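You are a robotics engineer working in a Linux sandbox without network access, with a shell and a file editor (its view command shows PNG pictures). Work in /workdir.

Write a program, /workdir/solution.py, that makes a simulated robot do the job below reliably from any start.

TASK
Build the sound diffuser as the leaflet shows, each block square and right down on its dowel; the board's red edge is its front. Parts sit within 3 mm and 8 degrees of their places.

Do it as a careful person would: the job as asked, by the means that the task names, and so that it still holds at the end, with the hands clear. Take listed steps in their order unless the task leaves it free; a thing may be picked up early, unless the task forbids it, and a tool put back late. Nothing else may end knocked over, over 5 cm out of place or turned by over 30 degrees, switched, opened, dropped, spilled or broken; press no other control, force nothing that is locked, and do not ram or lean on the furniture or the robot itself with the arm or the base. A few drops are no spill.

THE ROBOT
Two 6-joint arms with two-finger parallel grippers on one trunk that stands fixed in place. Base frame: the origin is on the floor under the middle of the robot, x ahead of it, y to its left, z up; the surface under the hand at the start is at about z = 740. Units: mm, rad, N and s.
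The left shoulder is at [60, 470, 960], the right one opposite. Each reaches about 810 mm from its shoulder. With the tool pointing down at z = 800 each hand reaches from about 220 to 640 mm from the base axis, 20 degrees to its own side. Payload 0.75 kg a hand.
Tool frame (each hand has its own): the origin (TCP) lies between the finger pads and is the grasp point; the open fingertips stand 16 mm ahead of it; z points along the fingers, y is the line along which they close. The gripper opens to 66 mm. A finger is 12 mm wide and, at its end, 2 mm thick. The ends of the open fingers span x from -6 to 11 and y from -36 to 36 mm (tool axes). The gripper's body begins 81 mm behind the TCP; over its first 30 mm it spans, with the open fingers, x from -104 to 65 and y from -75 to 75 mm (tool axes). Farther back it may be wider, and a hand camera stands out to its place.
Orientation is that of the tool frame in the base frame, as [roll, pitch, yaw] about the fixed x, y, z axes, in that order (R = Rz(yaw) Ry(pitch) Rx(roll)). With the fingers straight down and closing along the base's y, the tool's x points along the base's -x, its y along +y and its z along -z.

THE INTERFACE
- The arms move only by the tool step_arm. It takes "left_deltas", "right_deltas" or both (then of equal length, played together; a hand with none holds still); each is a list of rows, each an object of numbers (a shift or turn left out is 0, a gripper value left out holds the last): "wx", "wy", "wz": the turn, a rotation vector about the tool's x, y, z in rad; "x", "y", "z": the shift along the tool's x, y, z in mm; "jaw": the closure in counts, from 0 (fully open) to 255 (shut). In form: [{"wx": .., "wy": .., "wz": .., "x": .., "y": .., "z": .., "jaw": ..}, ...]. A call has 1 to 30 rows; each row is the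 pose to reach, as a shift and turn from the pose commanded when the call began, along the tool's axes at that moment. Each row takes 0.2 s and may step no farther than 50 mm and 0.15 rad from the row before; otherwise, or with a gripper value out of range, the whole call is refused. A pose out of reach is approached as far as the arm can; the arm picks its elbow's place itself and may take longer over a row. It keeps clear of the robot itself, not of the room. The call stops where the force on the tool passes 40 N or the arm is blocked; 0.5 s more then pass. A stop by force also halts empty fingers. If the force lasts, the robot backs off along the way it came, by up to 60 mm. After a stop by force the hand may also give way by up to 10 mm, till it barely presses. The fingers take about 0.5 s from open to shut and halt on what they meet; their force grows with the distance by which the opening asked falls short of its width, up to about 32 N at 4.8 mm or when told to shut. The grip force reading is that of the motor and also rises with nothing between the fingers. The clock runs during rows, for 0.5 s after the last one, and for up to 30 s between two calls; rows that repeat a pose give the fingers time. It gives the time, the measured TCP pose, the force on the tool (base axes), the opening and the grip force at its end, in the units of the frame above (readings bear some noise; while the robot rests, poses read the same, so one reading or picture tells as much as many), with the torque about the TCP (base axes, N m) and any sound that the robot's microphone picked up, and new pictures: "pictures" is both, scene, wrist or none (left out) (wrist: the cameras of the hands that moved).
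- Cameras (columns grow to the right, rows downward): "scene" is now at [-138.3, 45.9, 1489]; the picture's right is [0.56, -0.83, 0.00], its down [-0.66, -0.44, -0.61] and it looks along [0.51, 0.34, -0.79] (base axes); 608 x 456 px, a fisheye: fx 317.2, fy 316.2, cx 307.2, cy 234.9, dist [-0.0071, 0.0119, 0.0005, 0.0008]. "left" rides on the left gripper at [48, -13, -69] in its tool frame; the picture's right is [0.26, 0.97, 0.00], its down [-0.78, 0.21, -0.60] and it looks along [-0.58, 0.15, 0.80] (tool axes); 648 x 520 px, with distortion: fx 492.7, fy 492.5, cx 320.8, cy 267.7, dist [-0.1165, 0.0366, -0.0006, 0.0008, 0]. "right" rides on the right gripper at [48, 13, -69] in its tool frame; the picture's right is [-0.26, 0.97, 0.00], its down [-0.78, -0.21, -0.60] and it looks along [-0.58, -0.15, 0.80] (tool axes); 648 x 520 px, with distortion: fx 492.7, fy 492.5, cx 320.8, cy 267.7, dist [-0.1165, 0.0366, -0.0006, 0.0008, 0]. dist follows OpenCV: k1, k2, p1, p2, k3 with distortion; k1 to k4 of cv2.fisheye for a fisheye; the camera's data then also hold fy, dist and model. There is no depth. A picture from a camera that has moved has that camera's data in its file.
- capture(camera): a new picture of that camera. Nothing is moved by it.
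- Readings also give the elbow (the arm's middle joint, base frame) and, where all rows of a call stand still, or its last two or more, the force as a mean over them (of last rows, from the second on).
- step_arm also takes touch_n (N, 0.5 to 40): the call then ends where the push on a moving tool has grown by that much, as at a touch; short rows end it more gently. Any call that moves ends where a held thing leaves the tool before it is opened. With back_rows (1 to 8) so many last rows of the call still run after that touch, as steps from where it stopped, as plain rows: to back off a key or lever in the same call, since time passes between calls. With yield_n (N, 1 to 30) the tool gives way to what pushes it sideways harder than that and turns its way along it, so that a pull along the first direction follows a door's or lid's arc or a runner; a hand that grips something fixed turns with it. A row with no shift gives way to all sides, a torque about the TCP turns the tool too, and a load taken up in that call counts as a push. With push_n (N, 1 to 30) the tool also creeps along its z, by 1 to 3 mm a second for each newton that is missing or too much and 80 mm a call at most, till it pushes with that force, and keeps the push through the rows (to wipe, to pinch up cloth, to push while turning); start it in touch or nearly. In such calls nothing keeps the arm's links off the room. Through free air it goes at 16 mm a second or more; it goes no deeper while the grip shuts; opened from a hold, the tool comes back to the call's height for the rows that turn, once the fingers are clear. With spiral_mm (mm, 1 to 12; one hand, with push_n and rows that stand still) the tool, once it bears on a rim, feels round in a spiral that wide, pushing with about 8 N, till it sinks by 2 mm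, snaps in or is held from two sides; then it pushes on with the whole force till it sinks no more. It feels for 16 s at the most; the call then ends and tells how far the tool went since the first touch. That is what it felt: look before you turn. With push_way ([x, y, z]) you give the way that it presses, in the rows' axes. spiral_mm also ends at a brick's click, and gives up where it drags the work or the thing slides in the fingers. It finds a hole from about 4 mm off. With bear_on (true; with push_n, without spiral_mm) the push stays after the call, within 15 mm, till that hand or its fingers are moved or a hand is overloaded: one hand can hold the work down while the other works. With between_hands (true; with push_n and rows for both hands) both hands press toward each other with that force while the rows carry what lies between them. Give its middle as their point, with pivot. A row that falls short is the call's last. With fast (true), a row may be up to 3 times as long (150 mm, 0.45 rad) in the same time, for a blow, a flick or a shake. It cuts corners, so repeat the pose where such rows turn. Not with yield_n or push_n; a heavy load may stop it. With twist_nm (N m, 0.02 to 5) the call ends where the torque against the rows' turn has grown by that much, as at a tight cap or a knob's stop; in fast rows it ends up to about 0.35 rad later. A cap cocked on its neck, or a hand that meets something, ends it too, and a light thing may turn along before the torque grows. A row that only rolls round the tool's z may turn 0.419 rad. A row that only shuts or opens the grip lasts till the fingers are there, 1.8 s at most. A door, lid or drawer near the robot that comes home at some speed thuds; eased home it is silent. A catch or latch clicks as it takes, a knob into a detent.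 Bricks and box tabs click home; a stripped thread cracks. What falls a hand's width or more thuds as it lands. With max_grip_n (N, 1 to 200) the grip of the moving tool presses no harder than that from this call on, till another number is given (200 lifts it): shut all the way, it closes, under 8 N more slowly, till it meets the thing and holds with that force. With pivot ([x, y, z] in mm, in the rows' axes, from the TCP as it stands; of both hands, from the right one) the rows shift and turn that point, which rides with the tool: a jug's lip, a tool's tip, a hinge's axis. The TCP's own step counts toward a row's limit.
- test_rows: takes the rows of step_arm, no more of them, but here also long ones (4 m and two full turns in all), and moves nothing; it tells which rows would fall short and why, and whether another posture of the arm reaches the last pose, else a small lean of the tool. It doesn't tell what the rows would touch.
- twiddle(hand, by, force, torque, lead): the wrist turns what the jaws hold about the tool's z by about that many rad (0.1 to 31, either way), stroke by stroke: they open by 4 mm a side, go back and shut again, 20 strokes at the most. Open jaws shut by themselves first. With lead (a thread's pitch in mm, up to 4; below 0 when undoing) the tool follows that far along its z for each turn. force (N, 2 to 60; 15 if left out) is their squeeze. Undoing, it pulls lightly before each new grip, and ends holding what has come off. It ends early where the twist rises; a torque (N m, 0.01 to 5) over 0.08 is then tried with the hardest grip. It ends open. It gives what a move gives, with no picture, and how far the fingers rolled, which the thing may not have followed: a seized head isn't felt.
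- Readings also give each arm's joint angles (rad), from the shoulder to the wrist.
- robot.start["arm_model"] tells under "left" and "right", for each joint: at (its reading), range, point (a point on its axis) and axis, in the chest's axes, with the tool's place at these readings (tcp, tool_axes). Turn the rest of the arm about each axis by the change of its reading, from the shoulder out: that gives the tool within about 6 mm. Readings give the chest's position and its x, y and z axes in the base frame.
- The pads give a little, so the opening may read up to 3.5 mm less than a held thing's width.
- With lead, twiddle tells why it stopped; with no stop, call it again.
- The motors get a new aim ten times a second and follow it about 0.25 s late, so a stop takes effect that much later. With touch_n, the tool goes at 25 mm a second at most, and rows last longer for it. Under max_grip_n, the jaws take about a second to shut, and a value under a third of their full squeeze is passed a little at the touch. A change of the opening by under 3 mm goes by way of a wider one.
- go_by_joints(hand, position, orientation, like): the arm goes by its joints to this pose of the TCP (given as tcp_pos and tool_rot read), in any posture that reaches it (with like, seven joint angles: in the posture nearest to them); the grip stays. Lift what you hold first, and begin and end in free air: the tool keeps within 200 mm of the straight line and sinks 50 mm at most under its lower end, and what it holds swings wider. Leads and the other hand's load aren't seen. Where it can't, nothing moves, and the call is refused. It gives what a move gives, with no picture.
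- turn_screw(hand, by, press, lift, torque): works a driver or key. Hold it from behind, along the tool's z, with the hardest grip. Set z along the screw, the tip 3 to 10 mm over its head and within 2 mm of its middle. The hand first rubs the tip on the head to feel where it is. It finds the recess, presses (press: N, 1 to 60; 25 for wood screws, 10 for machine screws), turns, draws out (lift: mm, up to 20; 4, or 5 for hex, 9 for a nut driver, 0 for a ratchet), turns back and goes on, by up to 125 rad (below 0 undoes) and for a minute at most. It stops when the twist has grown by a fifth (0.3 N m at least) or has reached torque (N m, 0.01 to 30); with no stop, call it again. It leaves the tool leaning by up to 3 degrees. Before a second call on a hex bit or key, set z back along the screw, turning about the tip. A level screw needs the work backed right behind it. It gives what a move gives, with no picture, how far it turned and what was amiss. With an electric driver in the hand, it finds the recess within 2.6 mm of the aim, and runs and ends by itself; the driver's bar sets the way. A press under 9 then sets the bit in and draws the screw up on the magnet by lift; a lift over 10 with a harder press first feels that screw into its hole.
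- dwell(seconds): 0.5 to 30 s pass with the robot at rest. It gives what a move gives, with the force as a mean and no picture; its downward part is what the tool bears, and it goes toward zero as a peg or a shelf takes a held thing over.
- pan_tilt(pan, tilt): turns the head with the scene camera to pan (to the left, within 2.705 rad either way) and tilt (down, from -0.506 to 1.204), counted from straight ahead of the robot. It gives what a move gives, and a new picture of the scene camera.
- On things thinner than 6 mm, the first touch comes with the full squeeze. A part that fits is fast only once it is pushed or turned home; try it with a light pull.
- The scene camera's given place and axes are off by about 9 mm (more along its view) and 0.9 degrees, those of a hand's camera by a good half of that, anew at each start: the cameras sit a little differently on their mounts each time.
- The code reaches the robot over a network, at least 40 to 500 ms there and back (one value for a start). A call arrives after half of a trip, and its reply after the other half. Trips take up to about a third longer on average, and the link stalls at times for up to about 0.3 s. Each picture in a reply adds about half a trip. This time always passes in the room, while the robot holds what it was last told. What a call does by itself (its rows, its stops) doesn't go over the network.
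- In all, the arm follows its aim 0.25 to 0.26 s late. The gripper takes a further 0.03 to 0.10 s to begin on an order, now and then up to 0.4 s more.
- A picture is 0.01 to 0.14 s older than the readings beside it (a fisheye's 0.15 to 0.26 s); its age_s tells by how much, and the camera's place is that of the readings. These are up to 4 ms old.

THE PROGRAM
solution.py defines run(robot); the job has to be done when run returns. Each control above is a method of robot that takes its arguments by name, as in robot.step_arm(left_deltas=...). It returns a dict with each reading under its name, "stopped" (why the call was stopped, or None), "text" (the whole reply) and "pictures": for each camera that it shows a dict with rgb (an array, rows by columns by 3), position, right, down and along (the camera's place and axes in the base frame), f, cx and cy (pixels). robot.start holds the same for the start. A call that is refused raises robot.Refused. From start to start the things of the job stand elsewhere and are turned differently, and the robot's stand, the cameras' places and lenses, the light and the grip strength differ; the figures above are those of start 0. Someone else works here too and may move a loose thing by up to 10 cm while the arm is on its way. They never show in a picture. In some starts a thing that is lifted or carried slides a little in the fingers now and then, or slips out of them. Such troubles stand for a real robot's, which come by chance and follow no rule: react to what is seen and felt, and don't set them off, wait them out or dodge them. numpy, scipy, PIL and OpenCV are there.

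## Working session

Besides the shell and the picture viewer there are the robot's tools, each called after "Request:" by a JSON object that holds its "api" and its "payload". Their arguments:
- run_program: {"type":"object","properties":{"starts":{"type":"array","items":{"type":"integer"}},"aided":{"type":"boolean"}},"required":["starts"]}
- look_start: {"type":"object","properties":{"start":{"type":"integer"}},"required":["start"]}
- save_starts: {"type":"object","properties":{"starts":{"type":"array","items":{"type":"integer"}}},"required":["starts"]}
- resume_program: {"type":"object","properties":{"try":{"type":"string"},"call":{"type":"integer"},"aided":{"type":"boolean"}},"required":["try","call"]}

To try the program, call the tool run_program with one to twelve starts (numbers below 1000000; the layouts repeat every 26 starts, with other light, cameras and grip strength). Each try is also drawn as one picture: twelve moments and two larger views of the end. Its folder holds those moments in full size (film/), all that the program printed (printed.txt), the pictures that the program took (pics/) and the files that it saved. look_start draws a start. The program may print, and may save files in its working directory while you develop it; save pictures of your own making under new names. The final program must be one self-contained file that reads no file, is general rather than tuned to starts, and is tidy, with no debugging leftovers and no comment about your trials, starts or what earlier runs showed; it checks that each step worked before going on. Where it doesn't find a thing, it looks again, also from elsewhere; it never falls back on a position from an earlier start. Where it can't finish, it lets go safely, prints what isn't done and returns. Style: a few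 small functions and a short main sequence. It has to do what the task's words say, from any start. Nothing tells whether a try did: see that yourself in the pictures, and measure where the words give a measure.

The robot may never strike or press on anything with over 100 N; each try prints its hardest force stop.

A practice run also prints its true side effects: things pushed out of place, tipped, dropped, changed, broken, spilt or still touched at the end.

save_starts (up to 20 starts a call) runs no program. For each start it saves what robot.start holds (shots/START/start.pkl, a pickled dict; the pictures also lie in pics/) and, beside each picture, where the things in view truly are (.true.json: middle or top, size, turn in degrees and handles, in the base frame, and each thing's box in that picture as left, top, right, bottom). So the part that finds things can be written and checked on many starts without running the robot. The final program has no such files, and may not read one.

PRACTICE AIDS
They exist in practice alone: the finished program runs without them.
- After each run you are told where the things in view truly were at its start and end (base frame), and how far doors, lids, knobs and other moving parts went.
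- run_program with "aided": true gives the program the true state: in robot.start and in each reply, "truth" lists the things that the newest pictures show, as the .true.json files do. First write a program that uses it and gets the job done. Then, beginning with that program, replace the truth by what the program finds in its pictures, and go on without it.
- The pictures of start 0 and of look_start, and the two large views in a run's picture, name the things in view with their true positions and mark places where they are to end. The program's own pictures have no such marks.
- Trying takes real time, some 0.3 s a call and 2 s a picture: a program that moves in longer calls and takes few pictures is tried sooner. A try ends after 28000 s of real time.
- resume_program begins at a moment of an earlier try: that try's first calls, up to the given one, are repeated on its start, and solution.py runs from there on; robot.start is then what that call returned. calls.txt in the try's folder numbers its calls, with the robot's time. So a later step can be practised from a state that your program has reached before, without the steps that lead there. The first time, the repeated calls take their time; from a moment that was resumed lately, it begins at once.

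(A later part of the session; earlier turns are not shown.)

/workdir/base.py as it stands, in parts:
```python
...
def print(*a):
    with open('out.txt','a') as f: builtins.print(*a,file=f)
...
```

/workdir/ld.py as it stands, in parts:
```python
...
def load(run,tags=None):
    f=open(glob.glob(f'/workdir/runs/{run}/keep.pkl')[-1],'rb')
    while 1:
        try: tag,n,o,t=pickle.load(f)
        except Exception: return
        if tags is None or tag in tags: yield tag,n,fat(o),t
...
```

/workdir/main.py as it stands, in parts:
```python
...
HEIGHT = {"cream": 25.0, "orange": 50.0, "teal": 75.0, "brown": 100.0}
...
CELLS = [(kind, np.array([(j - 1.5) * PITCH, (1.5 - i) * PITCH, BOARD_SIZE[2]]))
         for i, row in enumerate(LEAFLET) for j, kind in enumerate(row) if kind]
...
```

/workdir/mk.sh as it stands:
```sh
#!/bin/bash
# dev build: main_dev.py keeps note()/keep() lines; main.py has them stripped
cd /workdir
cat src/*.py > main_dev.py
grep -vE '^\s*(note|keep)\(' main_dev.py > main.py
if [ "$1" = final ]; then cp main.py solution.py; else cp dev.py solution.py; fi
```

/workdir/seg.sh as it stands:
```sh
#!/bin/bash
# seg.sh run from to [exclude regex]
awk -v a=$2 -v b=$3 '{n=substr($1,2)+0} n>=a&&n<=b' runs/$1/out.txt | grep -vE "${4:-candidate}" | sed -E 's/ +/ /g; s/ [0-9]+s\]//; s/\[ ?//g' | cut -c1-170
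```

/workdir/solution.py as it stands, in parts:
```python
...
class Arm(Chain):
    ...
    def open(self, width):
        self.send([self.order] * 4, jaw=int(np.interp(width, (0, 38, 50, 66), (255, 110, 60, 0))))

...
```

Request:
{"api": "run_program", "payload": {"starts": [23,262,263,265,271,272,274,277]}}

```text
start 23: the simulator could not run this start; take another

start 262: the program ran to its end; ended at 1641 s after 966 calls; force stops 0; side effects: none; picture: runs/026_start262/film.png
truly, at the start (base frame, mm): dowelled board middle [514.0, 137.0, 755.0], turned -4.0 degrees; short cream block middle [310.0, 285.0, 752.0], turned 58.0 degrees; short cream block middle [337.0, 73.0, 752.0], turned 127.0 degrees; short cream block middle [292.0, -39.0, 752.0], turned -1.0 degrees; short cream block middle [479.0, 346.0, 752.0], turned -84.0 degrees; teal block middle [300.0, 155.0, 777.0], turned -62.0 degrees; teal block middle [410.0, -13.0, 777.0], turned -98.0 degrees; orange block middle [416.0, -90.0, 765.0], turned -108.0 degrees; teal block middle [377.0, 279.0, 777.0], turned -89.0 degrees; teal block middle [467.0, 279.0, 777.0], turned -98.0 degrees; tall brown block middle [471.0, -11.0, 790.0], turned -107.0 degrees; orange block middle [561.0, -124.0, 765.0], turned -88.0 degrees; orange block middle [650.0, 224.0, 765.0], turned -85.0 degrees; tall brown block middle [568.0, 293.0, 790.0], turned -91.0 degrees; tall brown block middle [643.0, -9.0, 790.0], turned -103.0 degrees; tall brown block middle [573.0, -37.0, 790.0], turned -96.0 degrees
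truly, at the end (base frame, mm): dowelled board middle [508.0, 141.0, 755.0], turned -3.0 degrees; short cream block middle [485.0, 82.0, 770.0], turned 88.0 degrees; short cream block middle [571.0, 198.0, 770.0], turned 177.0 degrees; short cream block middle [527.0, 120.0, 770.0], turned 87.0 degrees; short cream block middle [449.0, 164.0, 770.0], turned 177.0 degrees; teal block middle [531.0, 200.0, 795.0], turned 86.0 degrees; teal block middle [567.0, 118.0, 795.0], turned -93.0 degrees; orange block middle [569.0, 158.0, 783.0], turned -93.0 degrees; teal block middle [489.0, 162.0, 795.0], turned -93.0 degrees; teal block middle [447.0, 124.0, 795.0], turned -93.0 degrees; tall brown block middle [565.0, 78.0, 808.0], turned -93.0 degrees; orange block middle [491.0, 202.0, 783.0], turned 177.0 degrees; orange block middle [525.0, 80.0, 783.0], turned -93.0 degrees; tall brown block middle [451.0, 204.0, 808.0], turned -93.0 degrees; tall brown block middle [487.0, 122.0, 808.0], turned -3.0 degrees; tall brown block middle [529.0, 160.0, 808.0], turned -93.0 degrees

start 263: the program ran to its end; ended at 1551 s after 891 calls; force stops 0; side effects: none; picture: runs/026_start263/film.png
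truly, at the start (base frame, mm): dowelled board middle [512.0, 137.0, 755.0], turned -90.0 degrees; short cream block middle [358.0, 242.0, 752.0], turned -98.0 degrees; short cream block middle [302.0, 47.0, 752.0], turned -102.0 degrees; short cream block middle [354.0, -75.0, 752.0], turned -70.0 degrees; short cream block middle [287.0, 316.0, 752.0], turned -119.0 degrees; teal block middle [364.0, 157.0, 777.0], turned -80.0 degrees; teal block middle [305.0, 108.0, 777.0], turned -92.0 degrees; orange block middle [548.0, 0.0, 765.0], turned -78.0 degrees; teal block middle [548.0, 350.0, 777.0], turned -95.0 degrees; teal block middle [419.0, 264.0, 777.0], turned -80.0 degrees; tall brown block middle [477.0, -4.0, 790.0], turned -68.0 degrees; orange block middle [429.0, -124.0, 765.0], turned -57.0 degrees; orange block middle [492.0, 293.0, 765.0], turned 176.0 degrees; tall brown block middle [640.0, 177.0, 790.0], turned -84.0 degrees; tall brown block middle [614.0, -9.0, 790.0], turned -69.0 degrees; tall brown block middle [607.0, -88.0, 790.0], turned -91.0 degrees
truly, at the end (base frame, mm): dowelled board middle [509.0, 140.0, 755.0], turned -89.0 degrees; short cream block middle [449.0, 160.0, 770.0], turned -90.0 degrees; short cream block middle [489.0, 120.0, 770.0], turned 0.0 degrees; short cream block middle [569.0, 81.0, 770.0], turned 0.0 degrees; short cream block middle [528.0, 200.0, 770.0], turned -90.0 degrees; teal block middle [489.0, 80.0, 795.0], turned 1.0 degrees; teal block middle [569.0, 121.0, 795.0], turned -89.0 degrees; orange block middle [569.0, 161.0, 783.0], turned -90.0 degrees; teal block middle [488.0, 200.0, 795.0], turned -180.0 degrees; teal block middle [529.0, 160.0, 795.0], turned -90.0 degrees; tall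 brown block middle [529.0, 120.0, 808.0], turned 1.0 degrees; orange block middle [529.0, 80.0, 783.0], turned -90.0 degrees; orange block middle [449.0, 120.0, 783.0], turned 1.0 degrees; tall brown block middle [568.0, 201.0, 808.0], turned 0.0 degrees; tall brown block middle [488.0, 160.0, 808.0], turned 0.0 degrees; tall brown block middle [449.0, 80.0, 808.0], turned 0.0 degrees

start 265: the program ran to its end; ended at 1647 s after 858 calls; force stops 0; side effects: none; picture: runs/026_start265/film.png
truly, at the start (base frame, mm): dowelled board middle [384.0, 173.0, 755.0], turned -6.0 degrees; short cream block middle [363.0, 317.0, 752.0], turned -116.0 degrees; short cream block middle [300.0, 34.0, 752.0], turned -89.0 degrees; short cream block middle [330.0, -49.0, 752.0], turned -90.0 degrees; short cream block middle [395.0, 397.0, 752.0], turned -96.0 degrees; teal block middle [433.0, 324.0, 777.0], turned -91.0 degrees; teal block middle [387.0, 33.0, 777.0], turned -96.0 degrees; orange block middle [398.0, -29.0, 765.0], turned -82.0 degrees; teal block middle [483.0, 387.0, 777.0], turned -96.0 degrees; teal block middle [614.0, 289.0, 777.0], turned -111.0 degrees; tall brown block middle [569.0, 110.0, 790.0], turned -131.0 degrees; orange block middle [515.0, -26.0, 765.0], turned -85.0 degrees; orange block middle [545.0, 351.0, 765.0], turned -86.0 degrees; tall brown block middle [540.0, 260.0, 790.0], turned -66.0 degrees; tall brown block middle [573.0, 37.0, 790.0], turned -112.0 degrees; tall brown block middle [609.0, -130.0, 790.0], turned 142.0 degrees
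truly, at the end (base frame, mm): dowelled board middle [384.0, 173.0, 755.0], turned -6.0 degrees; short cream block middle [450.0, 226.0, 770.0], turned -96.0 degrees; short cream block middle [402.0, 151.0, 770.0], turned -7.0 degrees; short cream block middle [357.0, 115.0, 770.0], turned -96.0 degrees; short cream block middle [327.0, 199.0, 770.0], turned -96.0 degrees; teal block middle [411.0, 230.0, 795.0], turned -96.0 degrees; teal block middle [441.0, 146.0, 795.0], turned -96.0 degrees; orange block middle [397.0, 111.0, 783.0], turned -7.0 degrees; teal block middle [322.0, 159.0, 795.0], turned 174.0 degrees; teal block middle [367.0, 195.0, 795.0], turned 83.0 degrees; tall brown block middle [406.0, 190.0, 808.0], turned -96.0 degrees; orange block middle [446.0, 186.0, 783.0], turned -97.0 degrees; orange block middle [371.0, 235.0, 783.0], turned 173.0 degrees; tall brown block middle [437.0, 106.0, 808.0], turned -96.0 degrees; tall brown block middle [362.0, 155.0, 808.0], turned -96.0 degrees; tall brown block middle [331.0, 239.0, 808.0], turned 174.0 degrees

start 271: the program ran to its end; ended at 2346 s after 1240 calls; force stops 0; side effects: none; picture: runs/026_start271/film.png
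truly, at the start (base frame, mm): dowelled board middle [557.0, 131.0, 755.0], turned -93.0 degrees; short cream block middle [371.0, 271.0, 752.0], turned -129.0 degrees; short cream block middle [369.0, -4.0, 752.0], turned -34.0 degrees; short cream block middle [336.0, -131.0, 752.0], turned -111.0 degrees; short cream block middle [438.0, 333.0, 752.0], turned -79.0 degrees; teal block middle [412.0, 167.0, 777.0], turned -101.0 degrees; teal block middle [349.0, 93.0, 777.0], turned 39.0 degrees; orange block middle [455.0, -55.0, 765.0], turned -98.0 degrees; teal block middle [466.0, 265.0, 777.0], turned -68.0 degrees; teal block middle [580.0, 297.0, 777.0], turned -82.0 degrees; tall brown block middle [536.0, -26.0, 790.0], turned -97.0 degrees; orange block middle [486.0, -121.0, 765.0], turned -178.0 degrees; orange block middle [712.0, 375.0, 765.0], turned -42.0 degrees; tall brown block middle [647.0, 278.0, 790.0], turned -90.0 degrees; tall brown block middle [624.0, -16.0, 790.0], turned -101.0 degrees; tall brown block middle [629.0, -132.0, 790.0], turned -94.0 degrees
truly, at the end (base frame, mm): dowelled board middle [555.0, 132.0, 755.0], turned -93.0 degrees; short cream block middle [534.0, 113.0, 770.0], turned -93.0 degrees; short cream block middle [578.0, 191.0, 770.0], turned 177.0 degrees; short cream block middle [612.0, 69.0, 770.0], turned -93.0 degrees; short cream block middle [496.0, 155.0, 770.0], turned -94.0 degrees; teal block middle [532.0, 73.0, 795.0], turned -93.0 degrees; teal block middle [614.0, 109.0, 795.0], turned 87.0 degrees; orange block middle [616.0, 149.0, 783.0], turned -94.0 degrees; teal block middle [576.0, 151.0, 795.0], turned -93.0 degrees; teal block middle [538.0, 193.0, 795.0], turned -3.0 degrees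; tall brown block middle [574.0, 111.0, 808.0], turned 177.0 degrees; orange block middle [572.0, 71.0, 783.0], turned -93.0 degrees; orange block middle [494.0, 116.0, 783.0], turned -93.0 degrees; tall brown block middle [618.0, 189.0, 808.0], turned -93.0 degrees; tall brown block middle [536.0, 154.0, 808.0], turned -93.0 degrees; tall brown block middle [492.0, 76.0, 808.0], turned -3.0 degrees
Taking stock again: the orange block is not where it was.
Taking stock again: the left arm: stopped in row 9 (left hand): the held thing left the tool; the commanded pose is now the measured one.

start 272: the program ran to its end; ended at 2105 s after 1058 calls; force stops 0; side effects: none; picture: runs/026_start272/film.png
truly, at the start (base frame, mm): dowelled board middle [543.0, 118.0, 755.0], turned -88.0 degrees; short cream block middle [338.0, 204.0, 752.0], turned -30.0 degrees; short cream block middle [391.0, 79.0, 752.0], turned 104.0 degrees; short cream block middle [366.0, -52.0, 752.0], turned -121.0 degrees; short cream block middle [441.0, 332.0, 752.0], turned -69.0 degrees; teal block middle [406.0, 178.0, 777.0], turned -68.0 degrees; teal block middle [462.0, -29.0, 777.0], turned -92.0 degrees; orange block middle [480.0, -122.0, 765.0], turned -76.0 degrees; teal block middle [527.0, 337.0, 777.0], turned -85.0 degrees; teal block middle [445.0, 263.0, 777.0], turned -71.0 degrees; tall brown block middle [548.0, -26.0, 790.0], turned -67.0 degrees; orange block middle [546.0, -102.0, 765.0], turned -89.0 degrees; orange block middle [621.0, 380.0, 765.0], turned -89.0 degrees; tall brown block middle [610.0, 288.0, 790.0], turned -76.0 degrees; tall brown block middle [636.0, -16.0, 790.0], turned -60.0 degrees; tall brown block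 middle [608.0, -97.0, 790.0], turned -82.0 degrees
truly, at the end (base frame, mm): dowelled board middle [543.0, 117.0, 755.0], turned -88.0 degrees; short cream block middle [524.0, 96.0, 770.0], turned 2.0 degrees; short cream block middle [561.0, 178.0, 770.0], turned -178.0 degrees; short cream block middle [606.0, 60.0, 770.0], turned -88.0 degrees; short cream block middle [482.0, 135.0, 770.0], turned -88.0 degrees; teal block middle [604.0, 100.0, 795.0], turned -88.0 degrees; teal block middle [520.0, 177.0, 795.0], turned 2.0 degrees; orange block middle [484.0, 95.0, 783.0], turned -178.0 degrees; teal block middle [562.0, 138.0, 795.0], turned 92.0 degrees; teal block middle [525.0, 57.0, 795.0], turned -88.0 degrees; tall brown block middle [564.0, 98.0, 808.0], turned 2.0 degrees; orange block middle [566.0, 58.0, 783.0], turned 3.0 degrees; orange block middle [602.0, 140.0, 783.0], turned 2.0 degrees; tall brown block middle [600.0, 180.0, 808.0], turned -88.0 degrees; tall brown block middle [522.0, 137.0, 808.0], turned 3.0 degrees; tall brown block middle [486.0, 55.0, 808.0], turned 2.0 degrees
Taking stock again: a block has been moved.

start 274: the program ran to its end; ended at 1818 s after 965 calls; force stops 0; side effects: none; picture: runs/026_start274/film.png
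truly, at the start (base frame, mm): dowelled board middle [518.0, 183.0, 755.0], turned -100.0 degrees; short cream block middle [309.0, 158.0, 752.0], turned -93.0 degrees; short cream block middle [338.0, 61.0, 752.0], turned -95.0 degrees; short cream block middle [292.0, -34.0, 752.0], turned -82.0 degrees; short cream block middle [374.0, 361.0, 752.0], turned -95.0 degrees; teal block middle [434.0, 325.0, 777.0], turned -85.0 degrees; teal block middle [409.0, 28.0, 777.0], turned -92.0 degrees; orange block middle [403.0, -69.0, 765.0], turned -123.0 degrees; teal block middle [492.0, 381.0, 777.0], turned -87.0 degrees; teal block middle [490.0, 323.0, 777.0], turned -89.0 degrees; tall brown block middle [475.0, 24.0, 790.0], turned -100.0 degrees; orange block middle [475.0, -43.0, 765.0], turned -90.0 degrees; orange block middle [621.0, 419.0, 765.0], turned -83.0 degrees; tall brown block middle [596.0, 336.0, 790.0], turned -77.0 degrees; tall brown block middle [585.0, 3.0, 790.0], turned -110.0 degrees; tall brown block middle [558.0, -116.0, 790.0], turned 178.0 degrees
truly, at the end (base frame, mm): dowelled board middle [514.0, 184.0, 755.0], turned -101.0 degrees; short cream block middle [491.0, 168.0, 770.0], turned -11.0 degrees; short cream block middle [545.0, 239.0, 770.0], turned -101.0 degrees; short cream block middle [561.0, 114.0, 770.0], turned -11.0 degrees; short cream block middle [459.0, 215.0, 770.0], turned -101.0 degrees; teal block middle [537.0, 200.0, 795.0], turned -101.0 degrees; teal block middle [569.0, 153.0, 795.0], turned -101.0 degrees; orange block middle [577.0, 192.0, 783.0], turned -11.0 degrees; teal block middle [505.0, 247.0, 795.0], turned 169.0 degrees; teal block middle [483.0, 129.0, 795.0], turned 169.0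 degrees; tall brown block middle [584.0, 231.0, 808.0], turned -101.0 degrees; orange block middle [451.0, 176.0, 783.0], turned -101.0 degrees; orange block middle [522.0, 121.0, 783.0], turned -10.0 degrees; tall brown block middle [530.0, 161.0, 808.0], turned 169.0 degrees; tall brown block middle [444.0, 137.0, 808.0], turned -101.0 degrees; tall brown block middle [498.0, 208.0, 808.0], turned -101.0 degrees
Taking stock again: the orange block is not where it was.

start 277: the program ran to its end; ended at 1663 s after 949 calls; force stops 0; side effects: none; picture: runs/026_start277/film.png
truly, at the start (base frame, mm): dowelled board middle [526.0, 132.0, 755.0], turned -82.0 degrees; short cream block middle [336.0, 287.0, 752.0], turned -78.0 degrees; short cream block middle [314.0, 175.0, 752.0], turned -154.0 degrees; short cream block middle [294.0, -119.0, 752.0], turned -91.0 degrees; short cream block middle [416.0, 346.0, 752.0], turned -90.0 degrees; teal block middle [421.0, 279.0, 777.0], turned -74.0 degrees; teal block middle [355.0, -8.0, 777.0], turned -106.0 degrees; orange block middle [423.0, -91.0, 765.0], turned -92.0 degrees; teal block middle [576.0, 369.0, 777.0], turned -103.0 degrees; teal block middle [486.0, 298.0, 777.0], turned -114.0 degrees; tall brown block middle [490.0, -32.0, 790.0], turned -89.0 degrees; orange block middle [530.0, -100.0, 765.0], turned -92.0 degrees; orange block middle [616.0, 306.0, 765.0], turned -104.0 degrees; tall brown block middle [551.0, 272.0, 790.0], turned 87.0 degrees; tall brown block middle [602.0, -22.0, 790.0], turned -57.0 degrees; tall brown block middle [610.0, -89.0, 790.0], turned -114.0 degrees
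truly, at the end (base frame, mm): dowelled board middle [524.0, 134.0, 755.0], turned -82.0 degrees; short cream block middle [536.0, 196.0, 770.0], turned 7.0 degrees; short cream block middle [507.0, 111.0, 770.0], turned -172.0 degrees; short cream block middle [592.0, 82.0, 770.0], turned 8.0 degrees; short cream block middle [462.0, 145.0, 770.0], turned -82.0 degrees; teal block middle [586.0, 122.0, 795.0], turned -172.0 degrees; teal block middle [512.0, 72.0, 795.0], turned -172.0 degrees; orange block middle [552.0, 77.0, 783.0], turned 8.0 degrees; teal block middle [496.0, 191.0, 795.0], turned 8.0 degrees; teal block middle [541.0, 156.0, 795.0], turned -82.0 degrees; tall brown block middle [473.0, 66.0, 808.0], turned 7.0 degrees; orange block middle [467.0, 106.0, 783.0], turned -172.0 degrees; orange block middle [581.0, 161.0, 783.0], turned 8.0 degrees; tall brown block middle [546.0, 117.0, 808.0], turned 8.0 degrees; tall brown block middle [575.0, 201.0, 808.0], turned 7.0 degrees; tall brown block middle [501.0, 151.0, 808.0], turned -83.0 degrees
```

```bash
cd /workdir; cp -r src src_026; cp solution.py final_026.py; ls runs/026_start271 runs/026_start271/film; ls runs/026_start271/pics | tail -4; cat > chk.py <<'E'
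import sys,numpy as np
from main import CELLS,HEIGHT
K=dict(c='cream',o='orange',t='teal',b='brown')
for l in sys.stdin:
    w=l.split()
    if not w: continue
    bx,by,yaw=map(float,w[1:4]); V=np.array(w[4:],float).reshape(15,4); a=np.radians(yaw); R=np.array([[np.cos(a),-np.sin(a)],[np.sin(a),np.cos(a)]])
    used=set(); E=[]
    for k,v in zip('ccccttottboobbb',V):
        d=[np.linalg.norm(R@p[:2]+[bx,by]-v[:2]) if kk==K[k] else 999 for kk,p in CELLS]; used.add(int(np.argmin(d)))
        E.append((min(d),abs(v[2]-758-HEIGHT[K[k]]/2),abs((v[3]-yaw+45)%90-45)))
    print(w[0],'cells',len(used),'worst xy/z/yaw',np.round(np.max(E,0),1))
E
python3 chk.py <<'E'
262 508 141 -3 485 82 770 88 571 198 770 177 527 120 770 87 449 164 770 177 531 200 795 86 567 118 795 -93 569 158 783 -93 489 162 795 -93 447 124 795 -93 565 78 808 -93 491 202 783 177 525 80 783 -93 451 204 808 -93 487 122 808 -3 529 160 808 -93
263 509 140 -89 449 160 770 -90 489 120 770 0 569 81 770 0 528 200 770 -90 489 80 795 1 569 121 795 -89 569 161 783 -90 488 200 795 -180 529 160 795 -90 529 120 808 1 529 80 783 -90 449 120 783 1 568 201 808 0 488 160 808 0 449 80 808 0
265 384 173 -6 450 226 770 -96 402 151 770 -7 357 115 770 -96 327 199 770 -96 411 230 795 -96 441 146 795 -96 397 111 783 -7 322 159 795 174 367 195 795 83 406 190 808 -96 446 186 783 -97 371 235 783 173 437 106 808 -96 362 155 808 -96 331 239 808 174
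271 555 132 -93 534 113 770 -93 578 191 770 177 612 69 770 -93 496 155 770 -94 532 73 795 -93 614 109 795 87 616 149 783 -94 576 151 795 -93 538 193 795 -3 574 111 808 177 572 71 783 -93 494 116 783 -93 618 189 808 -93 536 154 808 -93 492 76 808 -3
272 543 117 -88 524 96 770 2 561 178 770 -178 606 60 770 -88 482 135 770 -88 604 100 795 -88 520 177 795 2 484 95 783 -178 562 138 795 92 525 57 795 -88 564 98 808 2 566 58 783 3 602 140 783 2 600 180 808 -88 522 137 808 3 486 55 808 2
274 514 184 -101 491 168 770 -11 545 239 770 -101 561 114 770 -11 459 215 770 -101 537 200 795 -101 569 153 795 -101 577 192 783 -11 505 247 795 169 483 129 795 169 584 231 808 -101 451 176 783 -101 522 121 783 -10 530 161 808 169 444 137 808 -101 498 208 808 -101
277 524 134 -82 536 196 770 7 507 111 770 -172 592 82 770 8 462 145 770 -82 586 122 795 -172 512 72 795 -172 552 77 783 8 496 191 795 8 541 156 795 -82 473 66 808 7 467 106 783 -172 581 161 783 8 546 117 808 8 575 201 808 7 501 151 808 -83
E
```

```text
runs/026_start271:
calls.txt
film
film.png
pics
printed.txt
solution.py

runs/026_start271/film:
00_0s.png
01_53s.png
02_112s.png
03_202s.png
04_348s.png
05_539s.png
06_801s.png
07_995s.png
08_1228s.png
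09_1595s.png
10_1963s.png
11_2346s.png
989_left.json
989_left.png
992_left.json
992_left.png
262 cells 15 worst xy/z/yaw [0.2 0.5 1. ]
263 cells 15 worst xy/z/yaw [1.5 0.5 1. ]
265 cells 15 worst xy/z/yaw [1.1 0.5 1. ]
271 cells 15 worst xy/z/yaw [1.  0.5 1. ]
272 cells 15 worst xy/z/yaw [1.3 0.5 1. ]
274 cells 15 worst xy/z/yaw [0.9 0.5 1. ]
277 cells 15 worst xy/z/yaw [1.2 0.5 1. ]
```

View /workdir/runs/026_start271/film.png

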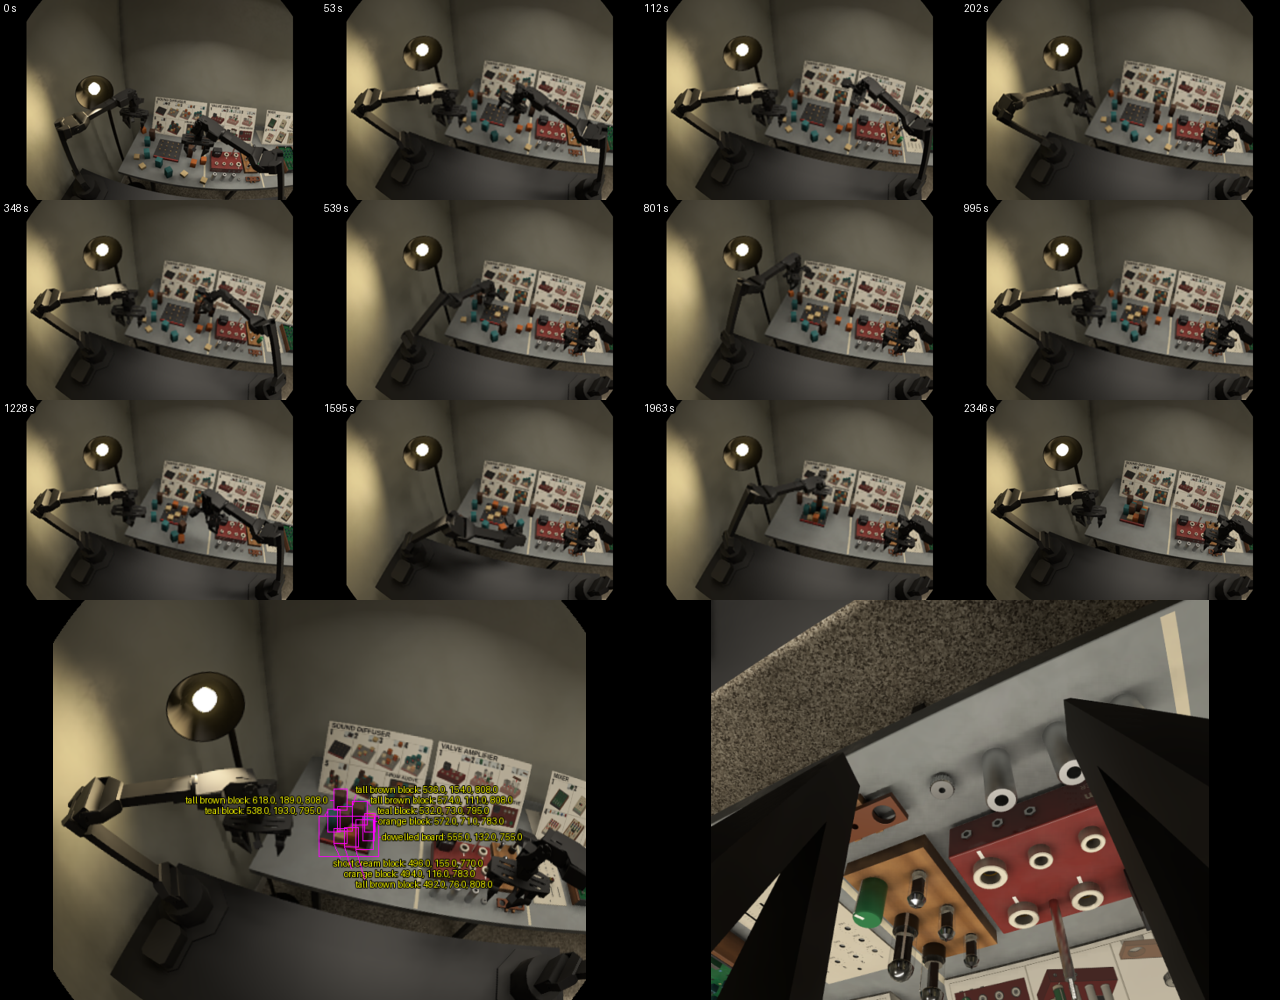

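```bash
cd /workdir && echo 0.12 > drops.txt && ./mk.sh
```

```text
(no output)
```

Request:
{"api": "run_program", "payload": {"starts": [1045,1052,1043,1054,1046,1049,1056,1061], "aided": true}}

```text
start 1045: the program ran to its end; ended at 907 s after 397 calls; force stops 0; side effects: df block4 is still touched; picture: runs/027_start1045/film.png
truly, at the start (base frame, mm): dowelled board middle [384.0, 173.0, 755.0], turned -6.0 degrees; short cream block middle [363.0, 317.0, 752.0], turned -116.0 degrees; short cream block middle [300.0, 34.0, 752.0], turned -89.0 degrees; short cream block middle [330.0, -49.0, 752.0], turned -90.0 degrees; short cream block middle [395.0, 397.0, 752.0], turned -96.0 degrees; teal block middle [433.0, 324.0, 777.0], turned -91.0 degrees; teal block middle [387.0, 33.0, 777.0], turned -96.0 degrees; orange block middle [398.0, -29.0, 765.0], turned -82.0 degrees; teal block middle [483.0, 387.0, 777.0], turned -96.0 degrees; teal block middle [614.0, 289.0, 777.0], turned -111.0 degrees; tall brown block middle [569.0, 110.0, 790.0], turned -131.0 degrees; orange block middle [515.0, -26.0, 765.0], turned -85.0 degrees; orange block middle [545.0, 351.0, 765.0], turned -86.0 degrees; tall brown block middle [540.0, 260.0, 790.0], turned -66.0 degrees; tall brown block middle [573.0, 37.0, 790.0], turned -112.0 degrees; tall brown block middle [609.0, -130.0, 790.0], turned 142.0 degrees
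truly, at the end (base frame, mm): dowelled board middle [383.0, 173.0, 755.0], turned -6.0 degrees; short cream block middle [448.0, 226.0, 770.0], turned -96.0 degrees; short cream block middle [400.0, 151.0, 770.0], turned -6.0 degrees; short cream block middle [357.0, 115.0, 770.0], turned -96.0 degrees; short cream block middle [364.0, 338.0, 762.0], turned -64.0 degrees; teal block middle [433.0, 324.0, 777.0], turned -91.0 degrees; teal block middle [387.0, 33.0, 777.0], turned -96.0 degrees; orange block middle [398.0, -29.0, 765.0], turned -82.0 degrees; teal block middle [483.0, 387.0, 777.0], turned -96.0 degrees; teal block middle [614.0, 289.0, 777.0], turned -111.0 degrees; tall brown block middle [569.0, 110.0, 790.0], turned -131.0 degrees; orange block middle [515.0, -26.0, 765.0], turned -85.0 degrees; orange block middle [545.0, 351.0, 765.0], turned -86.0 degrees; tall brown block middle [540.0, 260.0, 790.0], turned -66.0 degrees; tall brown block middle [573.0, 37.0, 790.0], turned -112.0 degrees; tall brown block middle [609.0, -130.0, 790.0], turned 142.0 degrees
Taking stock again: the left arm: practice drop.
Taking stock again: the left arm: practice drop.
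Taking stock again: the left arm: out of reach.
Taking stock again: the left arm: out of reach.
Taking stock again: the left arm: out of reach.
Taking stock again: the left arm: out of reach.
Taking stock again: the left arm: out of reach.
Taking stock again: the left arm: out of reach.
Taking stock again: the left arm: out of reach.
Taking stock again: the left arm: out of reach.
Not done. Blocks still to be set: brown, orange, teal, cream, teal, brown, orange, teal, brown, teal, orange, brown

start 1052: the program ran to its end; ended at 4034 s after 1760 calls; force stops 0; side effects: df block5 on the floor; picture: runs/027_start1052/film.png
truly, at the start (base frame, mm): dowelled board middle [543.0, 118.0, 755.0], turned -88.0 degrees; short cream block middle [337.0, 204.0, 752.0], turned -30.0 degrees; short cream block middle [391.0, 79.0, 752.0], turned 104.0 degrees; short cream block middle [366.0, -51.0, 752.0], turned -121.0 degrees; short cream block middle [441.0, 332.0, 752.0], turned -69.0 degrees; teal block middle [406.0, 178.0, 777.0], turned -68.0 degrees; teal block middle [462.0, -29.0, 777.0], turned -92.0 degrees; orange block middle [480.0, -122.0, 765.0], turned -76.0 degrees; teal block middle [527.0, 337.0, 777.0], turned -85.0 degrees; teal block middle [445.0, 263.0, 777.0], turned -71.0 degrees; tall brown block middle [548.0, -26.0, 790.0], turned -67.0 degrees; orange block middle [546.0, -102.0, 765.0], turned -89.0 degrees; orange block middle [621.0, 380.0, 765.0], turned -89.0 degrees; tall brown block middle [610.0, 288.0, 790.0], turned -76.0 degrees; tall brown block middle [636.0, -16.0, 790.0], turned -60.0 degrees; tall brown block middle [608.0, -97.0, 790.0], turned -82.0 degrees
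truly, at the end (base frame, mm): dowelled board middle [542.0, 119.0, 755.0], turned -88.0 degrees; short cream block middle [560.0, 179.0, 770.0], turned 2.0 degrees; short cream block middle [523.0, 98.0, 770.0], turned -178.0 degrees; short cream block middle [604.0, 61.0, 770.0], turned -88.0 degrees; short cream block middle [481.0, 137.0, 770.0], turned 2.0 degrees; teal block middle [524.0, 58.0, 795.0], turned 2.0 degrees; teal block middle [602.0, 101.0, 795.0], turned 2.0 degrees; orange block middle [482.0, 97.0, 783.0], turned -88.0 degrees; teal block middle [-569.0, 410.0, 19.0], turned -52.0 degrees; teal block middle [561.0, 140.0, 795.0], turned -88.0 degrees; tall brown block middle [414.0, -78.0, 790.0], turned -27.0 degrees; orange block middle [564.0, 59.0, 783.0], turned 2.0 degrees; orange block middle [601.0, 141.0, 783.0], turned 2.0 degrees; tall brown block middle [610.0, 287.0, 790.0], turned -77.0 degrees; tall brown block middle [636.0, -16.0, 790.0], turned -60.0 degrees; tall brown block middle [608.0, -97.0, 790.0], turned -82.0 degrees
Taking stock again: the left arm: practice drop.
Taking stock again: the left arm: practice drop.
Taking stock again: the left arm: practice drop.
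Taking stock again: no block for the next dowel can be reached.
Taking stock again: no block for the next dowel can be reached.
Taking stock again: no block for the next dowel can be reached.
Taking stock again: no block for the next dowel can be reached.
Taking stock again: no block for the next dowel can be reached.
Taking stock again: no block for the next dowel can be reached.
Taking stock again: no block for the next dowel can be reached.
Taking stock again: no block for the next dowel can be reached.
Not done. Blocks still to be set: brown, brown, teal, brown, brown

start 1043: the program ran to its end; ended at 2344 s after 1224 calls; force stops 0; side effects: none; picture: runs/027_start1043/film.png
truly, at the start (base frame, mm): dowelled board middle [512.0, 137.0, 755.0], turned -90.0 degrees; short cream block middle [358.0, 242.0, 752.0], turned -98.0 degrees; short cream block middle [302.0, 47.0, 752.0], turned -102.0 degrees; short cream block middle [355.0, -75.0, 752.0], turned -70.0 degrees; short cream block middle [287.0, 316.0, 752.0], turned -119.0 degrees; teal block middle [364.0, 157.0, 777.0], turned -80.0 degrees; teal block middle [305.0, 108.0, 777.0], turned -92.0 degrees; orange block middle [548.0, 0.0, 765.0], turned -78.0 degrees; teal block middle [548.0, 350.0, 777.0], turned -95.0 degrees; teal block middle [419.0, 265.0, 777.0], turned -80.0 degrees; tall brown block middle [477.0, -4.0, 790.0], turned -68.0 degrees; orange block middle [429.0, -124.0, 765.0], turned -57.0 degrees; orange block middle [491.0, 293.0, 765.0], turned 176.0 degrees; tall brown block middle [640.0, 177.0, 790.0], turned -84.0 degrees; tall brown block middle [614.0, -8.0, 790.0], turned -69.0 degrees; tall brown block middle [607.0, -88.0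, 790.0], turned -91.0 degrees
truly, at the end (base frame, mm): dowelled board middle [507.0, 139.0, 755.0], turned -90.0 degrees; short cream block middle [527.0, 199.0, 770.0], turned 0.0 degrees; short cream block middle [567.0, 79.0, 770.0], turned 180.0 degrees; short cream block middle [447.0, 159.0, 770.0], turned 0.0 degrees; short cream block middle [487.0, 119.0, 770.0], turned -89.0 degrees; teal block middle [487.0, 79.0, 795.0], turned 0.0 degrees; teal block middle [567.0, 119.0, 795.0], turned -90.0 degrees; orange block middle [567.0, 158.0, 783.0], turned -91.0 degrees; teal block middle [487.0, 199.0, 795.0], turned -90.0 degrees; teal block middle [527.0, 159.0, 795.0], turned -90.0 degrees; tall brown block middle [527.0, 119.0, 808.0], turned 0.0 degrees; orange block middle [527.0, 79.0, 783.0], turned 0.0 degrees; orange block middle [447.0, 119.0, 783.0], turned 0.0 degrees; tall brown block middle [567.0, 199.0, 808.0], turned 0.0 degrees; tall brown block middle [487.0, 159.0, 808.0], turned 0.0 degrees; tall brown block middle [447.0, 79.0, 808.0], turned 0.0 degrees
Taking stock again: the cream block is not where it was.
Taking stock again: the left arm: practice drop.

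start 1054: the program ran to its end; ended at 2136 s after 1170 calls; force stops 0; side effects: none; picture: runs/027_start1054/film.png
truly, at the start (base frame, mm): dowelled board middle [518.0, 183.0, 755.0], turned -100.0 degrees; short cream block middle [309.0, 158.0, 752.0], turned -93.0 degrees; short cream block middle [338.0, 61.0, 752.0], turned -95.0 degrees; short cream block middle [292.0, -34.0, 752.0], turned -82.0 degrees; short cream block middle [374.0, 361.0, 752.0], turned -95.0 degrees; teal block middle [434.0, 325.0, 777.0], turned -85.0 degrees; teal block middle [409.0, 28.0, 777.0], turned -92.0 degrees; orange block middle [403.0, -69.0, 765.0], turned -123.0 degrees; teal block middle [492.0, 382.0, 777.0], turned -87.0 degrees; teal block middle [490.0, 323.0, 777.0], turned -89.0 degrees; tall brown block middle [475.0, 25.0, 790.0], turned -100.0 degrees; orange block middle [475.0, -43.0, 765.0], turned -90.0 degrees; orange block middle [621.0, 419.0, 765.0], turned -83.0 degrees; tall brown block middle [596.0, 336.0, 790.0], turned -77.0 degrees; tall brown block middle [585.0, 3.0, 790.0], turned -110.0 degrees; tall brown block middle [558.0, -116.0, 790.0], turned 178.0 degrees
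truly, at the end (base frame, mm): dowelled board middle [512.0, 185.0, 755.0], turned -101.0 degrees; short cream block middle [489.0, 170.0, 770.0], turned -11.0 degrees; short cream block middle [544.0, 240.0, 770.0], turned -102.0 degrees; short cream block middle [560.0, 115.0, 770.0], turned -11.0 degrees; short cream block middle [457.0, 217.0, 770.0], turned -101.0 degrees; teal block middle [536.0, 201.0, 795.0], turned -101.0 degrees; teal block middle [567.0, 154.0, 795.0], turned -101.0 degrees; orange block middle [520.0, 123.0, 783.0], turned -101.0 degrees; teal block middle [504.0, 248.0, 795.0], turned 169.0 degrees; teal block middle [481.0, 130.0, 795.0], turned 170.0 degrees; tall brown block middle [583.0, 233.0, 808.0], turned -101.0 degrees; orange block middle [450.0, 177.0, 783.0], turned -10.0 degrees; orange block middle [575.0, 193.0, 783.0], turned -11.0 degrees; tall brown block middle [528.0, 162.0, 808.0], turned 169.0 degrees; tall brown block middle [496.0, 209.0, 808.0], turned -101.0 degrees; tall brown block middle [442.0, 138.0, 808.0], turned -101.0 degrees
Taking stock again: the cream block is not where it was.
Taking stock again: the left arm: stopped in row 8 (left hand): the held thing left the tool; the commanded pose is now the measured one.
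Taking stock again: the right arm: practice drop.

start 1046: the program ran to its end; ended at 2577 s after 1321 calls; force stops 0; side effects: none; picture: runs/027_start1046/film.png
truly, at the start (base frame, mm): dowelled board middle [502.0, 139.0, 755.0], turned 90.0 degrees; short cream block middle [290.0, 297.0, 752.0], turned -68.0 degrees; short cream block middle [341.0, 32.0, 752.0], turned -138.0 degrees; short cream block middle [315.0, -74.0, 752.0], turned -66.0 degrees; short cream block middle [406.0, 295.0, 752.0], turned -73.0 degrees; teal block middle [342.0, 202.0, 777.0], turned 28.0 degrees; teal block middle [422.0, 2.0, 777.0], turned 116.0 degrees; orange block middle [398.0, -90.0, 765.0], turned 79.0 degrees; teal block middle [471.0, 333.0, 777.0], turned -95.0 degrees; teal block middle [490.0, 273.0, 777.0], turned -89.0 degrees; tall brown block middle [490.0, 2.0, 790.0], turned -103.0 degrees; orange block middle [522.0, -103.0, 765.0], turned -109.0 degrees; orange block middle [633.0, 346.0, 765.0], turned -168.0 degrees; tall brown block middle [572.0, 275.0, 790.0], turned -64.0 degrees; tall brown block middle [625.0, -33.0, 790.0], turned -86.0 degrees; tall brown block middle [569.0, -38.0, 790.0], turned -86.0 degrees
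truly, at the end (base frame, mm): dowelled board middle [501.0, 142.0, 755.0], turned 89.0 degrees; short cream block middle [481.0, 82.0, 770.0], turned 0.0 degrees; short cream block middle [561.0, 121.0, 770.0], turned -91.0 degrees; short cream block middle [442.0, 202.0, 770.0], turned 90.0 degrees; short cream block middle [521.0, 161.0, 770.0], turned -91.0 degrees; teal block middle [481.0, 122.0, 795.0], turned 90.0 degrees; teal block middle [521.0, 82.0, 795.0], turned 89.0 degrees; orange block middle [441.0, 122.0, 783.0], turned 180.0 degrees; teal block middle [441.0, 162.0, 795.0], turned 179.0 degrees; teal block middle [521.0, 202.0, 795.0], turned 179.0 degrees; tall brown block middle [521.0, 122.0, 808.0], turned -91.0 degrees; orange block middle [481.0, 202.0, 783.0], turned 89.0 degrees; orange block middle [561.0, 161.0, 783.0], turned 179.0 degrees; tall brown block middle [561.0, 201.0, 808.0], turned -1.0 degrees; tall brown block middle [481.0, 162.0, 808.0], turned 0.0 degrees; tall brown block middle [440.0, 83.0, 808.0], turned 0.0 degrees
Taking stock again: the left arm: practice drop.
Taking stock again: the left arm: practice drop.
Taking stock again: the right arm: practice drop.

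start 1049: the program ran to its end; ended at 1619 s after 890 calls; force stops 0; side effects: none; picture: runs/027_start1049/film.png
truly, at the start (base frame, mm): dowelled board middle [491.0, 115.0, 755.0], turned -90.0 degrees; short cream block middle [308.0, 287.0, 752.0], turned 33.0 degrees; short cream block middle [345.0, -15.0, 752.0], turned 159.0 degrees; short cream block middle [280.0, -134.0, 752.0], turned -11.0 degrees; short cream block middle [295.0, 213.0, 752.0], turned -70.0 degrees; teal block middle [410.0, 248.0, 777.0], turned -81.0 degrees; teal block middle [449.0, -25.0, 777.0], turned -162.0 degrees; orange block middle [410.0, -124.0, 765.0], turned -87.0 degrees; teal block middle [557.0, 258.0, 777.0], turned -93.0 degrees; teal block middle [481.0, 280.0, 777.0], turned -109.0 degrees; tall brown block middle [513.0, -16.0, 790.0], turned -93.0 degrees; orange block middle [529.0, -124.0, 765.0], turned -114.0 degrees; orange block middle [613.0, 309.0, 765.0], turned -179.0 degrees; tall brown block middle [624.0, 234.0, 790.0], turned -122.0 degrees; tall brown block middle [598.0, -31.0, 790.0], turned -109.0 degrees; tall brown block middle [600.0, -112.0, 790.0], turned 126.0 degrees
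truly, at the end (base frame, mm): dowelled board middle [487.0, 118.0, 755.0], turned -89.0 degrees; short cream block middle [426.0, 137.0, 770.0], turned 91.0 degrees; short cream block middle [467.0, 98.0, 770.0], turned -179.0 degrees; short cream block middle [548.0, 59.0, 770.0], turned 1.0 degrees; short cream block middle [505.0, 178.0, 770.0], turned 0.0 degrees; teal block middle [547.0, 99.0, 795.0], turned -89.0 degrees; teal block middle [506.0, 138.0, 795.0], turned -89.0 degrees; orange block middle [546.0, 139.0, 783.0], turned -89.0 degrees; teal block middle [465.0, 177.0, 795.0], turned -179.0 degrees; teal block middle [468.0, 58.0, 795.0], turned -179.0 degrees; tall brown block middle [545.0, 179.0, 808.0], turned -89.0 degrees; orange block middle [427.0, 97.0, 783.0], turned -89.0 degrees; orange block middle [508.0, 58.0, 783.0], turned -179.0 degrees; tall brown block middle [507.0, 98.0, 808.0], turned -89.0 degrees; tall brown block middle [466.0, 137.0, 808.0], turned -179.0 degrees; tall brown block middle [428.0, 57.0, 808.0], turned -178.0 degrees

start 1056: the program ran to its end; ended at 3433 s after 1545 calls; force stops 0; side effects: none; picture: runs/027_start1056/film.png
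truly, at the start (base frame, mm): dowelled board middle [478.0, 144.0, 755.0], turned -91.0 degrees; short cream block middle [314.0, 169.0, 752.0], turned -10.0 degrees; short cream block middle [345.0, 87.0, 752.0], turned -88.0 degrees; short cream block middle [316.0, -20.0, 752.0], turned -109.0 degrees; short cream block middle [339.0, 304.0, 752.0], turned -89.0 degrees; teal block middle [429.0, 276.0, 777.0], turned -69.0 degrees; teal block middle [392.0, -5.0, 777.0], turned -79.0 degrees; orange block middle [399.0, -77.0, 765.0], turned -67.0 degrees; teal block middle [489.0, 342.0, 777.0], turned -96.0 degrees; teal block middle [499.0, 275.0, 777.0], turned -82.0 degrees; tall brown block middle [472.0, -29.0, 790.0], turned -99.0 degrees; orange block middle [498.0, -124.0, 765.0], turned -84.0 degrees; orange block middle [604.0, 346.0, 765.0], turned -70.0 degrees; tall brown block middle [571.0, 276.0, 790.0], turned 115.0 degrees; tall brown block middle [594.0, -42.0, 790.0], turned -85.0 degrees; tall brown block middle [594.0, -132.0, 790.0], turned -141.0 degrees
truly, at the end (base frame, mm): dowelled board middle [476.0, 144.0, 755.0], turned -91.0 degrees; short cream block middle [497.0, 204.0, 770.0], turned 89.0 degrees; short cream block middle [456.0, 125.0, 770.0], turned -91.0 degrees; short cream block middle [535.0, 83.0, 770.0], turned -91.0 degrees; short cream block middle [416.0, 165.0, 770.0], turned -91.0 degrees; teal block middle [429.0, 276.0, 777.0], turned -69.0 degrees; teal block middle [392.0, -5.0, 777.0], turned -79.0 degrees; orange block middle [495.0, 84.0, 783.0], turned -1.0 degrees; teal block middle [489.0, 342.0, 777.0], turned -96.0 degrees; teal block middle [499.0, 275.0, 777.0], turned -82.0 degrees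; tall brown block middle [472.0, -29.0, 790.0], turned -99.0 degrees; orange block middle [536.0, 164.0, 783.0], turned -1.0 degrees; orange block middle [626.0, 255.0, 765.0], turned 14.0 degrees; tall brown block middle [333.0, 280.0, 790.0], turned 115.0 degrees; tall brown block middle [594.0, -42.0, 790.0], turned -85.0 degrees; tall brown block middle [594.0, -132.0, 790.0], turned -141.0 degrees
Taking stock again: the left arm: practice drop.
Taking stock again: the right arm: practice drop.
Taking stock again: no block for the next dowel can be reached.
Taking stock again: no block for the next dowel can be reached.
Taking stock again: no block for the next dowel can be reached.
Taking stock again: no block for the next dowel can be reached.
Taking stock again: no block for the next dowel can be reached.
Taking stock again: no block for the next dowel can be reached.
Taking stock again: no block for the next dowel can be reached.
Taking stock again: no block for the next dowel can be reached.
Taking stock again: no block for the next dowel can be reached.
Taking stock again: no block for the next dowel can be reached.
Not done. Blocks still to be set: brown, teal, teal, brown, teal, brown, teal, orange, brown

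start 1061: the program ran to its end; ended at 2407 s after 1289 calls; force stops 0; side effects: none; picture: runs/027_start1061/film.png
truly, at the start (base frame, mm): dowelled board middle [538.0, 120.0, 755.0], turned -88.0 degrees; short cream block middle [402.0, 284.0, 752.0], turned 70.0 degrees; short cream block middle [395.0, -4.0, 752.0], turned -118.0 degrees; short cream block middle [371.0, -95.0, 752.0], turned -50.0 degrees; short cream block middle [467.0, 325.0, 752.0], turned -107.0 degrees; teal block middle [348.0, 190.0, 777.0], turned -87.0 degrees; teal block middle [359.0, 110.0, 777.0], turned -66.0 degrees; orange block middle [465.0, -32.0, 765.0], turned -105.0 degrees; teal block middle [585.0, 377.0, 777.0], turned -83.0 degrees; teal block middle [509.0, 258.0, 777.0], turned -115.0 degrees; tall brown block middle [539.0, -29.0, 790.0], turned -99.0 degrees; orange block middle [479.0, -102.0, 765.0], turned -108.0 degrees; orange block middle [667.0, 367.0, 765.0], turned 47.0 degrees; tall brown block middle [656.0, 279.0, 790.0], turned -48.0 degrees; tall brown block middle [671.0, -16.0, 790.0], turned -93.0 degrees; tall brown block middle [657.0, -104.0, 790.0], turned -66.0 degrees
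truly, at the end (base frame, mm): dowelled board middle [534.0, 123.0, 755.0], turned -87.0 degrees; short cream block middle [515.0, 102.0, 770.0], turned 94.0 degrees; short cream block middle [551.0, 184.0, 770.0], turned -177.0 degrees; short cream block middle [597.0, 66.0, 770.0], turned 3.0 degrees; short cream block middle [473.0, 140.0, 770.0], turned -87.0 degrees; teal block middle [553.0, 144.0, 795.0], turned -87.0 degrees; teal block middle [517.0, 62.0, 795.0], turned 3.0 degrees; orange block middle [593.0, 146.0, 783.0], turned -87.0 degrees; teal block middle [511.0, 182.0, 795.0], turned -177.0 degrees; teal block middle [595.0, 107.0, 795.0], turned -177.0 degrees; tall brown block middle [591.0, 186.0, 808.0], turned -87.0 degrees; orange block middle [558.0, 64.0, 783.0], turned -87.0 degrees; orange block middle [475.0, 100.0, 783.0], turned -177.0 degrees; tall brown block middle [555.0, 104.0, 808.0], turned -87.0 degrees; tall brown block middle [513.0, 142.0, 808.0], turned -87.0 degrees; tall brown block middle [478.0, 60.0, 808.0], turned 3.0 degrees
Taking stock again: the orange block is not where it was.
Taking stock again: the left arm: practice drop.
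Taking stock again: the brown block slipped out.
Taking stock again: the left arm: stopped in row 1 (left hand): the held thing left the tool; the commanded pose is now the measured one.
```

```bash
cd /workdir; cp final_026.py solution.py; ./seg.sh 027_start1045 360 400 "candidate|hole|seated" | head -24; python3 - <<'E'
import pickle,numpy as np
np.set_printoptions(suppress=True,linewidth=220,precision=2)
L=pickle.load(open('/workdir/runs/027_start1045/rec.pkl','rb'))
for i in range(len(L)-16,len(L)-6):
    k,kw,r=L[i]
    if 'left_tcp_pos' in r: print(i+1,k,r.get('time'),[(x[0],len(v)) for x,v in kw.items() if 'deltas' in x],r.get('left_tcp_pos'),np.delete(r['left_joint angles'],2),r['left_width'],[l[:330] for l in r['text'].split('\n') if 'reach' in l])
E
```

```text
363 hover 1.0 0.15 0.65 0.22 0. ] 73
364 settle -0.79 0.54 0.24] -0.02 0.08 0.18]
365 down -1.04 0.36 -0.04]
369 load 1.0 37.2 -1.21 -0.45 0.08] 2
372 DROP 325.5, 199.7, 813.5]
372 TROUBLE the left arm: practice drop
372 MOVE cream left unload (array(368., 306., 752.]), 0, 1.9, 0)]
375 load 0.35 37.0 -0. 0. 0.] 45
376 settle 8.44 -1.6 7.1 ] -0.64 -1.59 0.12]
377 settle -4.65 0.52 -2.91] 0.25 0.75 -0. ]
378 settle -4.61 0.65 -3.2 ] 0.3 0.86 0.23]
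379 settle -1.14 -0.51 -1.88] 0.09 0.22 0.23]
380 lower 14 -0.18 -0.91 1.52] 0.8 1.2 12.6]
381 lower 5 1.17 -1.49 5.95] -2.9 2.6 19.1]
383 load 0.35 37.0 0. 0. 0.] 45
384 sway 0.01 -0.58 10.63] 0.1 0.8 7.9]
386 load 0.36 37.0 13.8 9.18 64.54] 45
388 TROUBLE the left arm: out of reach
388 MOVE cream left unload (array(344., 342., 759.]), 25, 13.8, 0)]
389 TROUBLE the left arm: out of reach
389 MOVE cream left unload (array(344., 342., 759.]), 25, 13.8, 0)]
390 TROUBLE the left arm: out of reach
390 MOVE cream left unload (array(344., 342., 759.]), 25, 13.8, 0)]
391 TROUBLE the left arm: out of reach
376 dwell 856.2 [] [369.8, 306.8, 774.0] [0.48 0.4  2.09 0.02 0.66 0.52] 37.0 []
378 step_arm 861.9 [('l', 14)] [368.5, 307.7, 773.9] [0.48 0.4  2.09 0.02 0.67 0.52] 37.0 []
379 dwell 863.2 [] [368.6, 307.6, 774.0] [0.48 0.4  2.09 0.02 0.67 0.52] 37.0 []
381 step_arm 872.6 [('l', 30)] [353.3, 404.8, 777.9] [ 0.84  0.61  2.42 -1.46  1.07 -1.8 ] 37.5 []
382 step_arm 875.6 [('l', 14)] [360.5, 336.4, 774.6] [ 0.97  0.69  2.52 -1.95  1.18 -2.58] 37.2 ["left hand out of reach, approached as far as the arm can: row 11 (row 11: the arm would meet the robot's body; short by 11.0 mm and 0.175 rad)"]
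383 step_arm 878.9 [('l', 30)] [360.0, 335.9, 774.7] [ 0.97  0.69  2.52 -1.95  1.18 -2.58] 37.2 ["left hand out of reach, approached as far as the arm can: row 1 (row 1: the arm would meet the robot's body; short by 5.0 mm and 0.017 rad)"]
384 step_arm 883.1 [('l', 30)] [359.6, 335.9, 774.6] [ 0.97  0.69  2.52 -1.96  1.18 -2.58] 37.2 ["left hand out of reach, approached as far as the arm can: row 1 (row 1: the arm would meet the robot's body; short by 6.0 mm and 0.017 rad)"]
385 step_arm 886.9 [('l', 30)] [359.5, 335.9, 774.5] [ 0.97  0.69  2.52 -1.96  1.19 -2.58] 37.2 ["left hand out of reach, approached as far as the arm can: row 1 (row 1: the arm would meet the robot's body; short by 5.0 mm and 0.017 rad)"]
```

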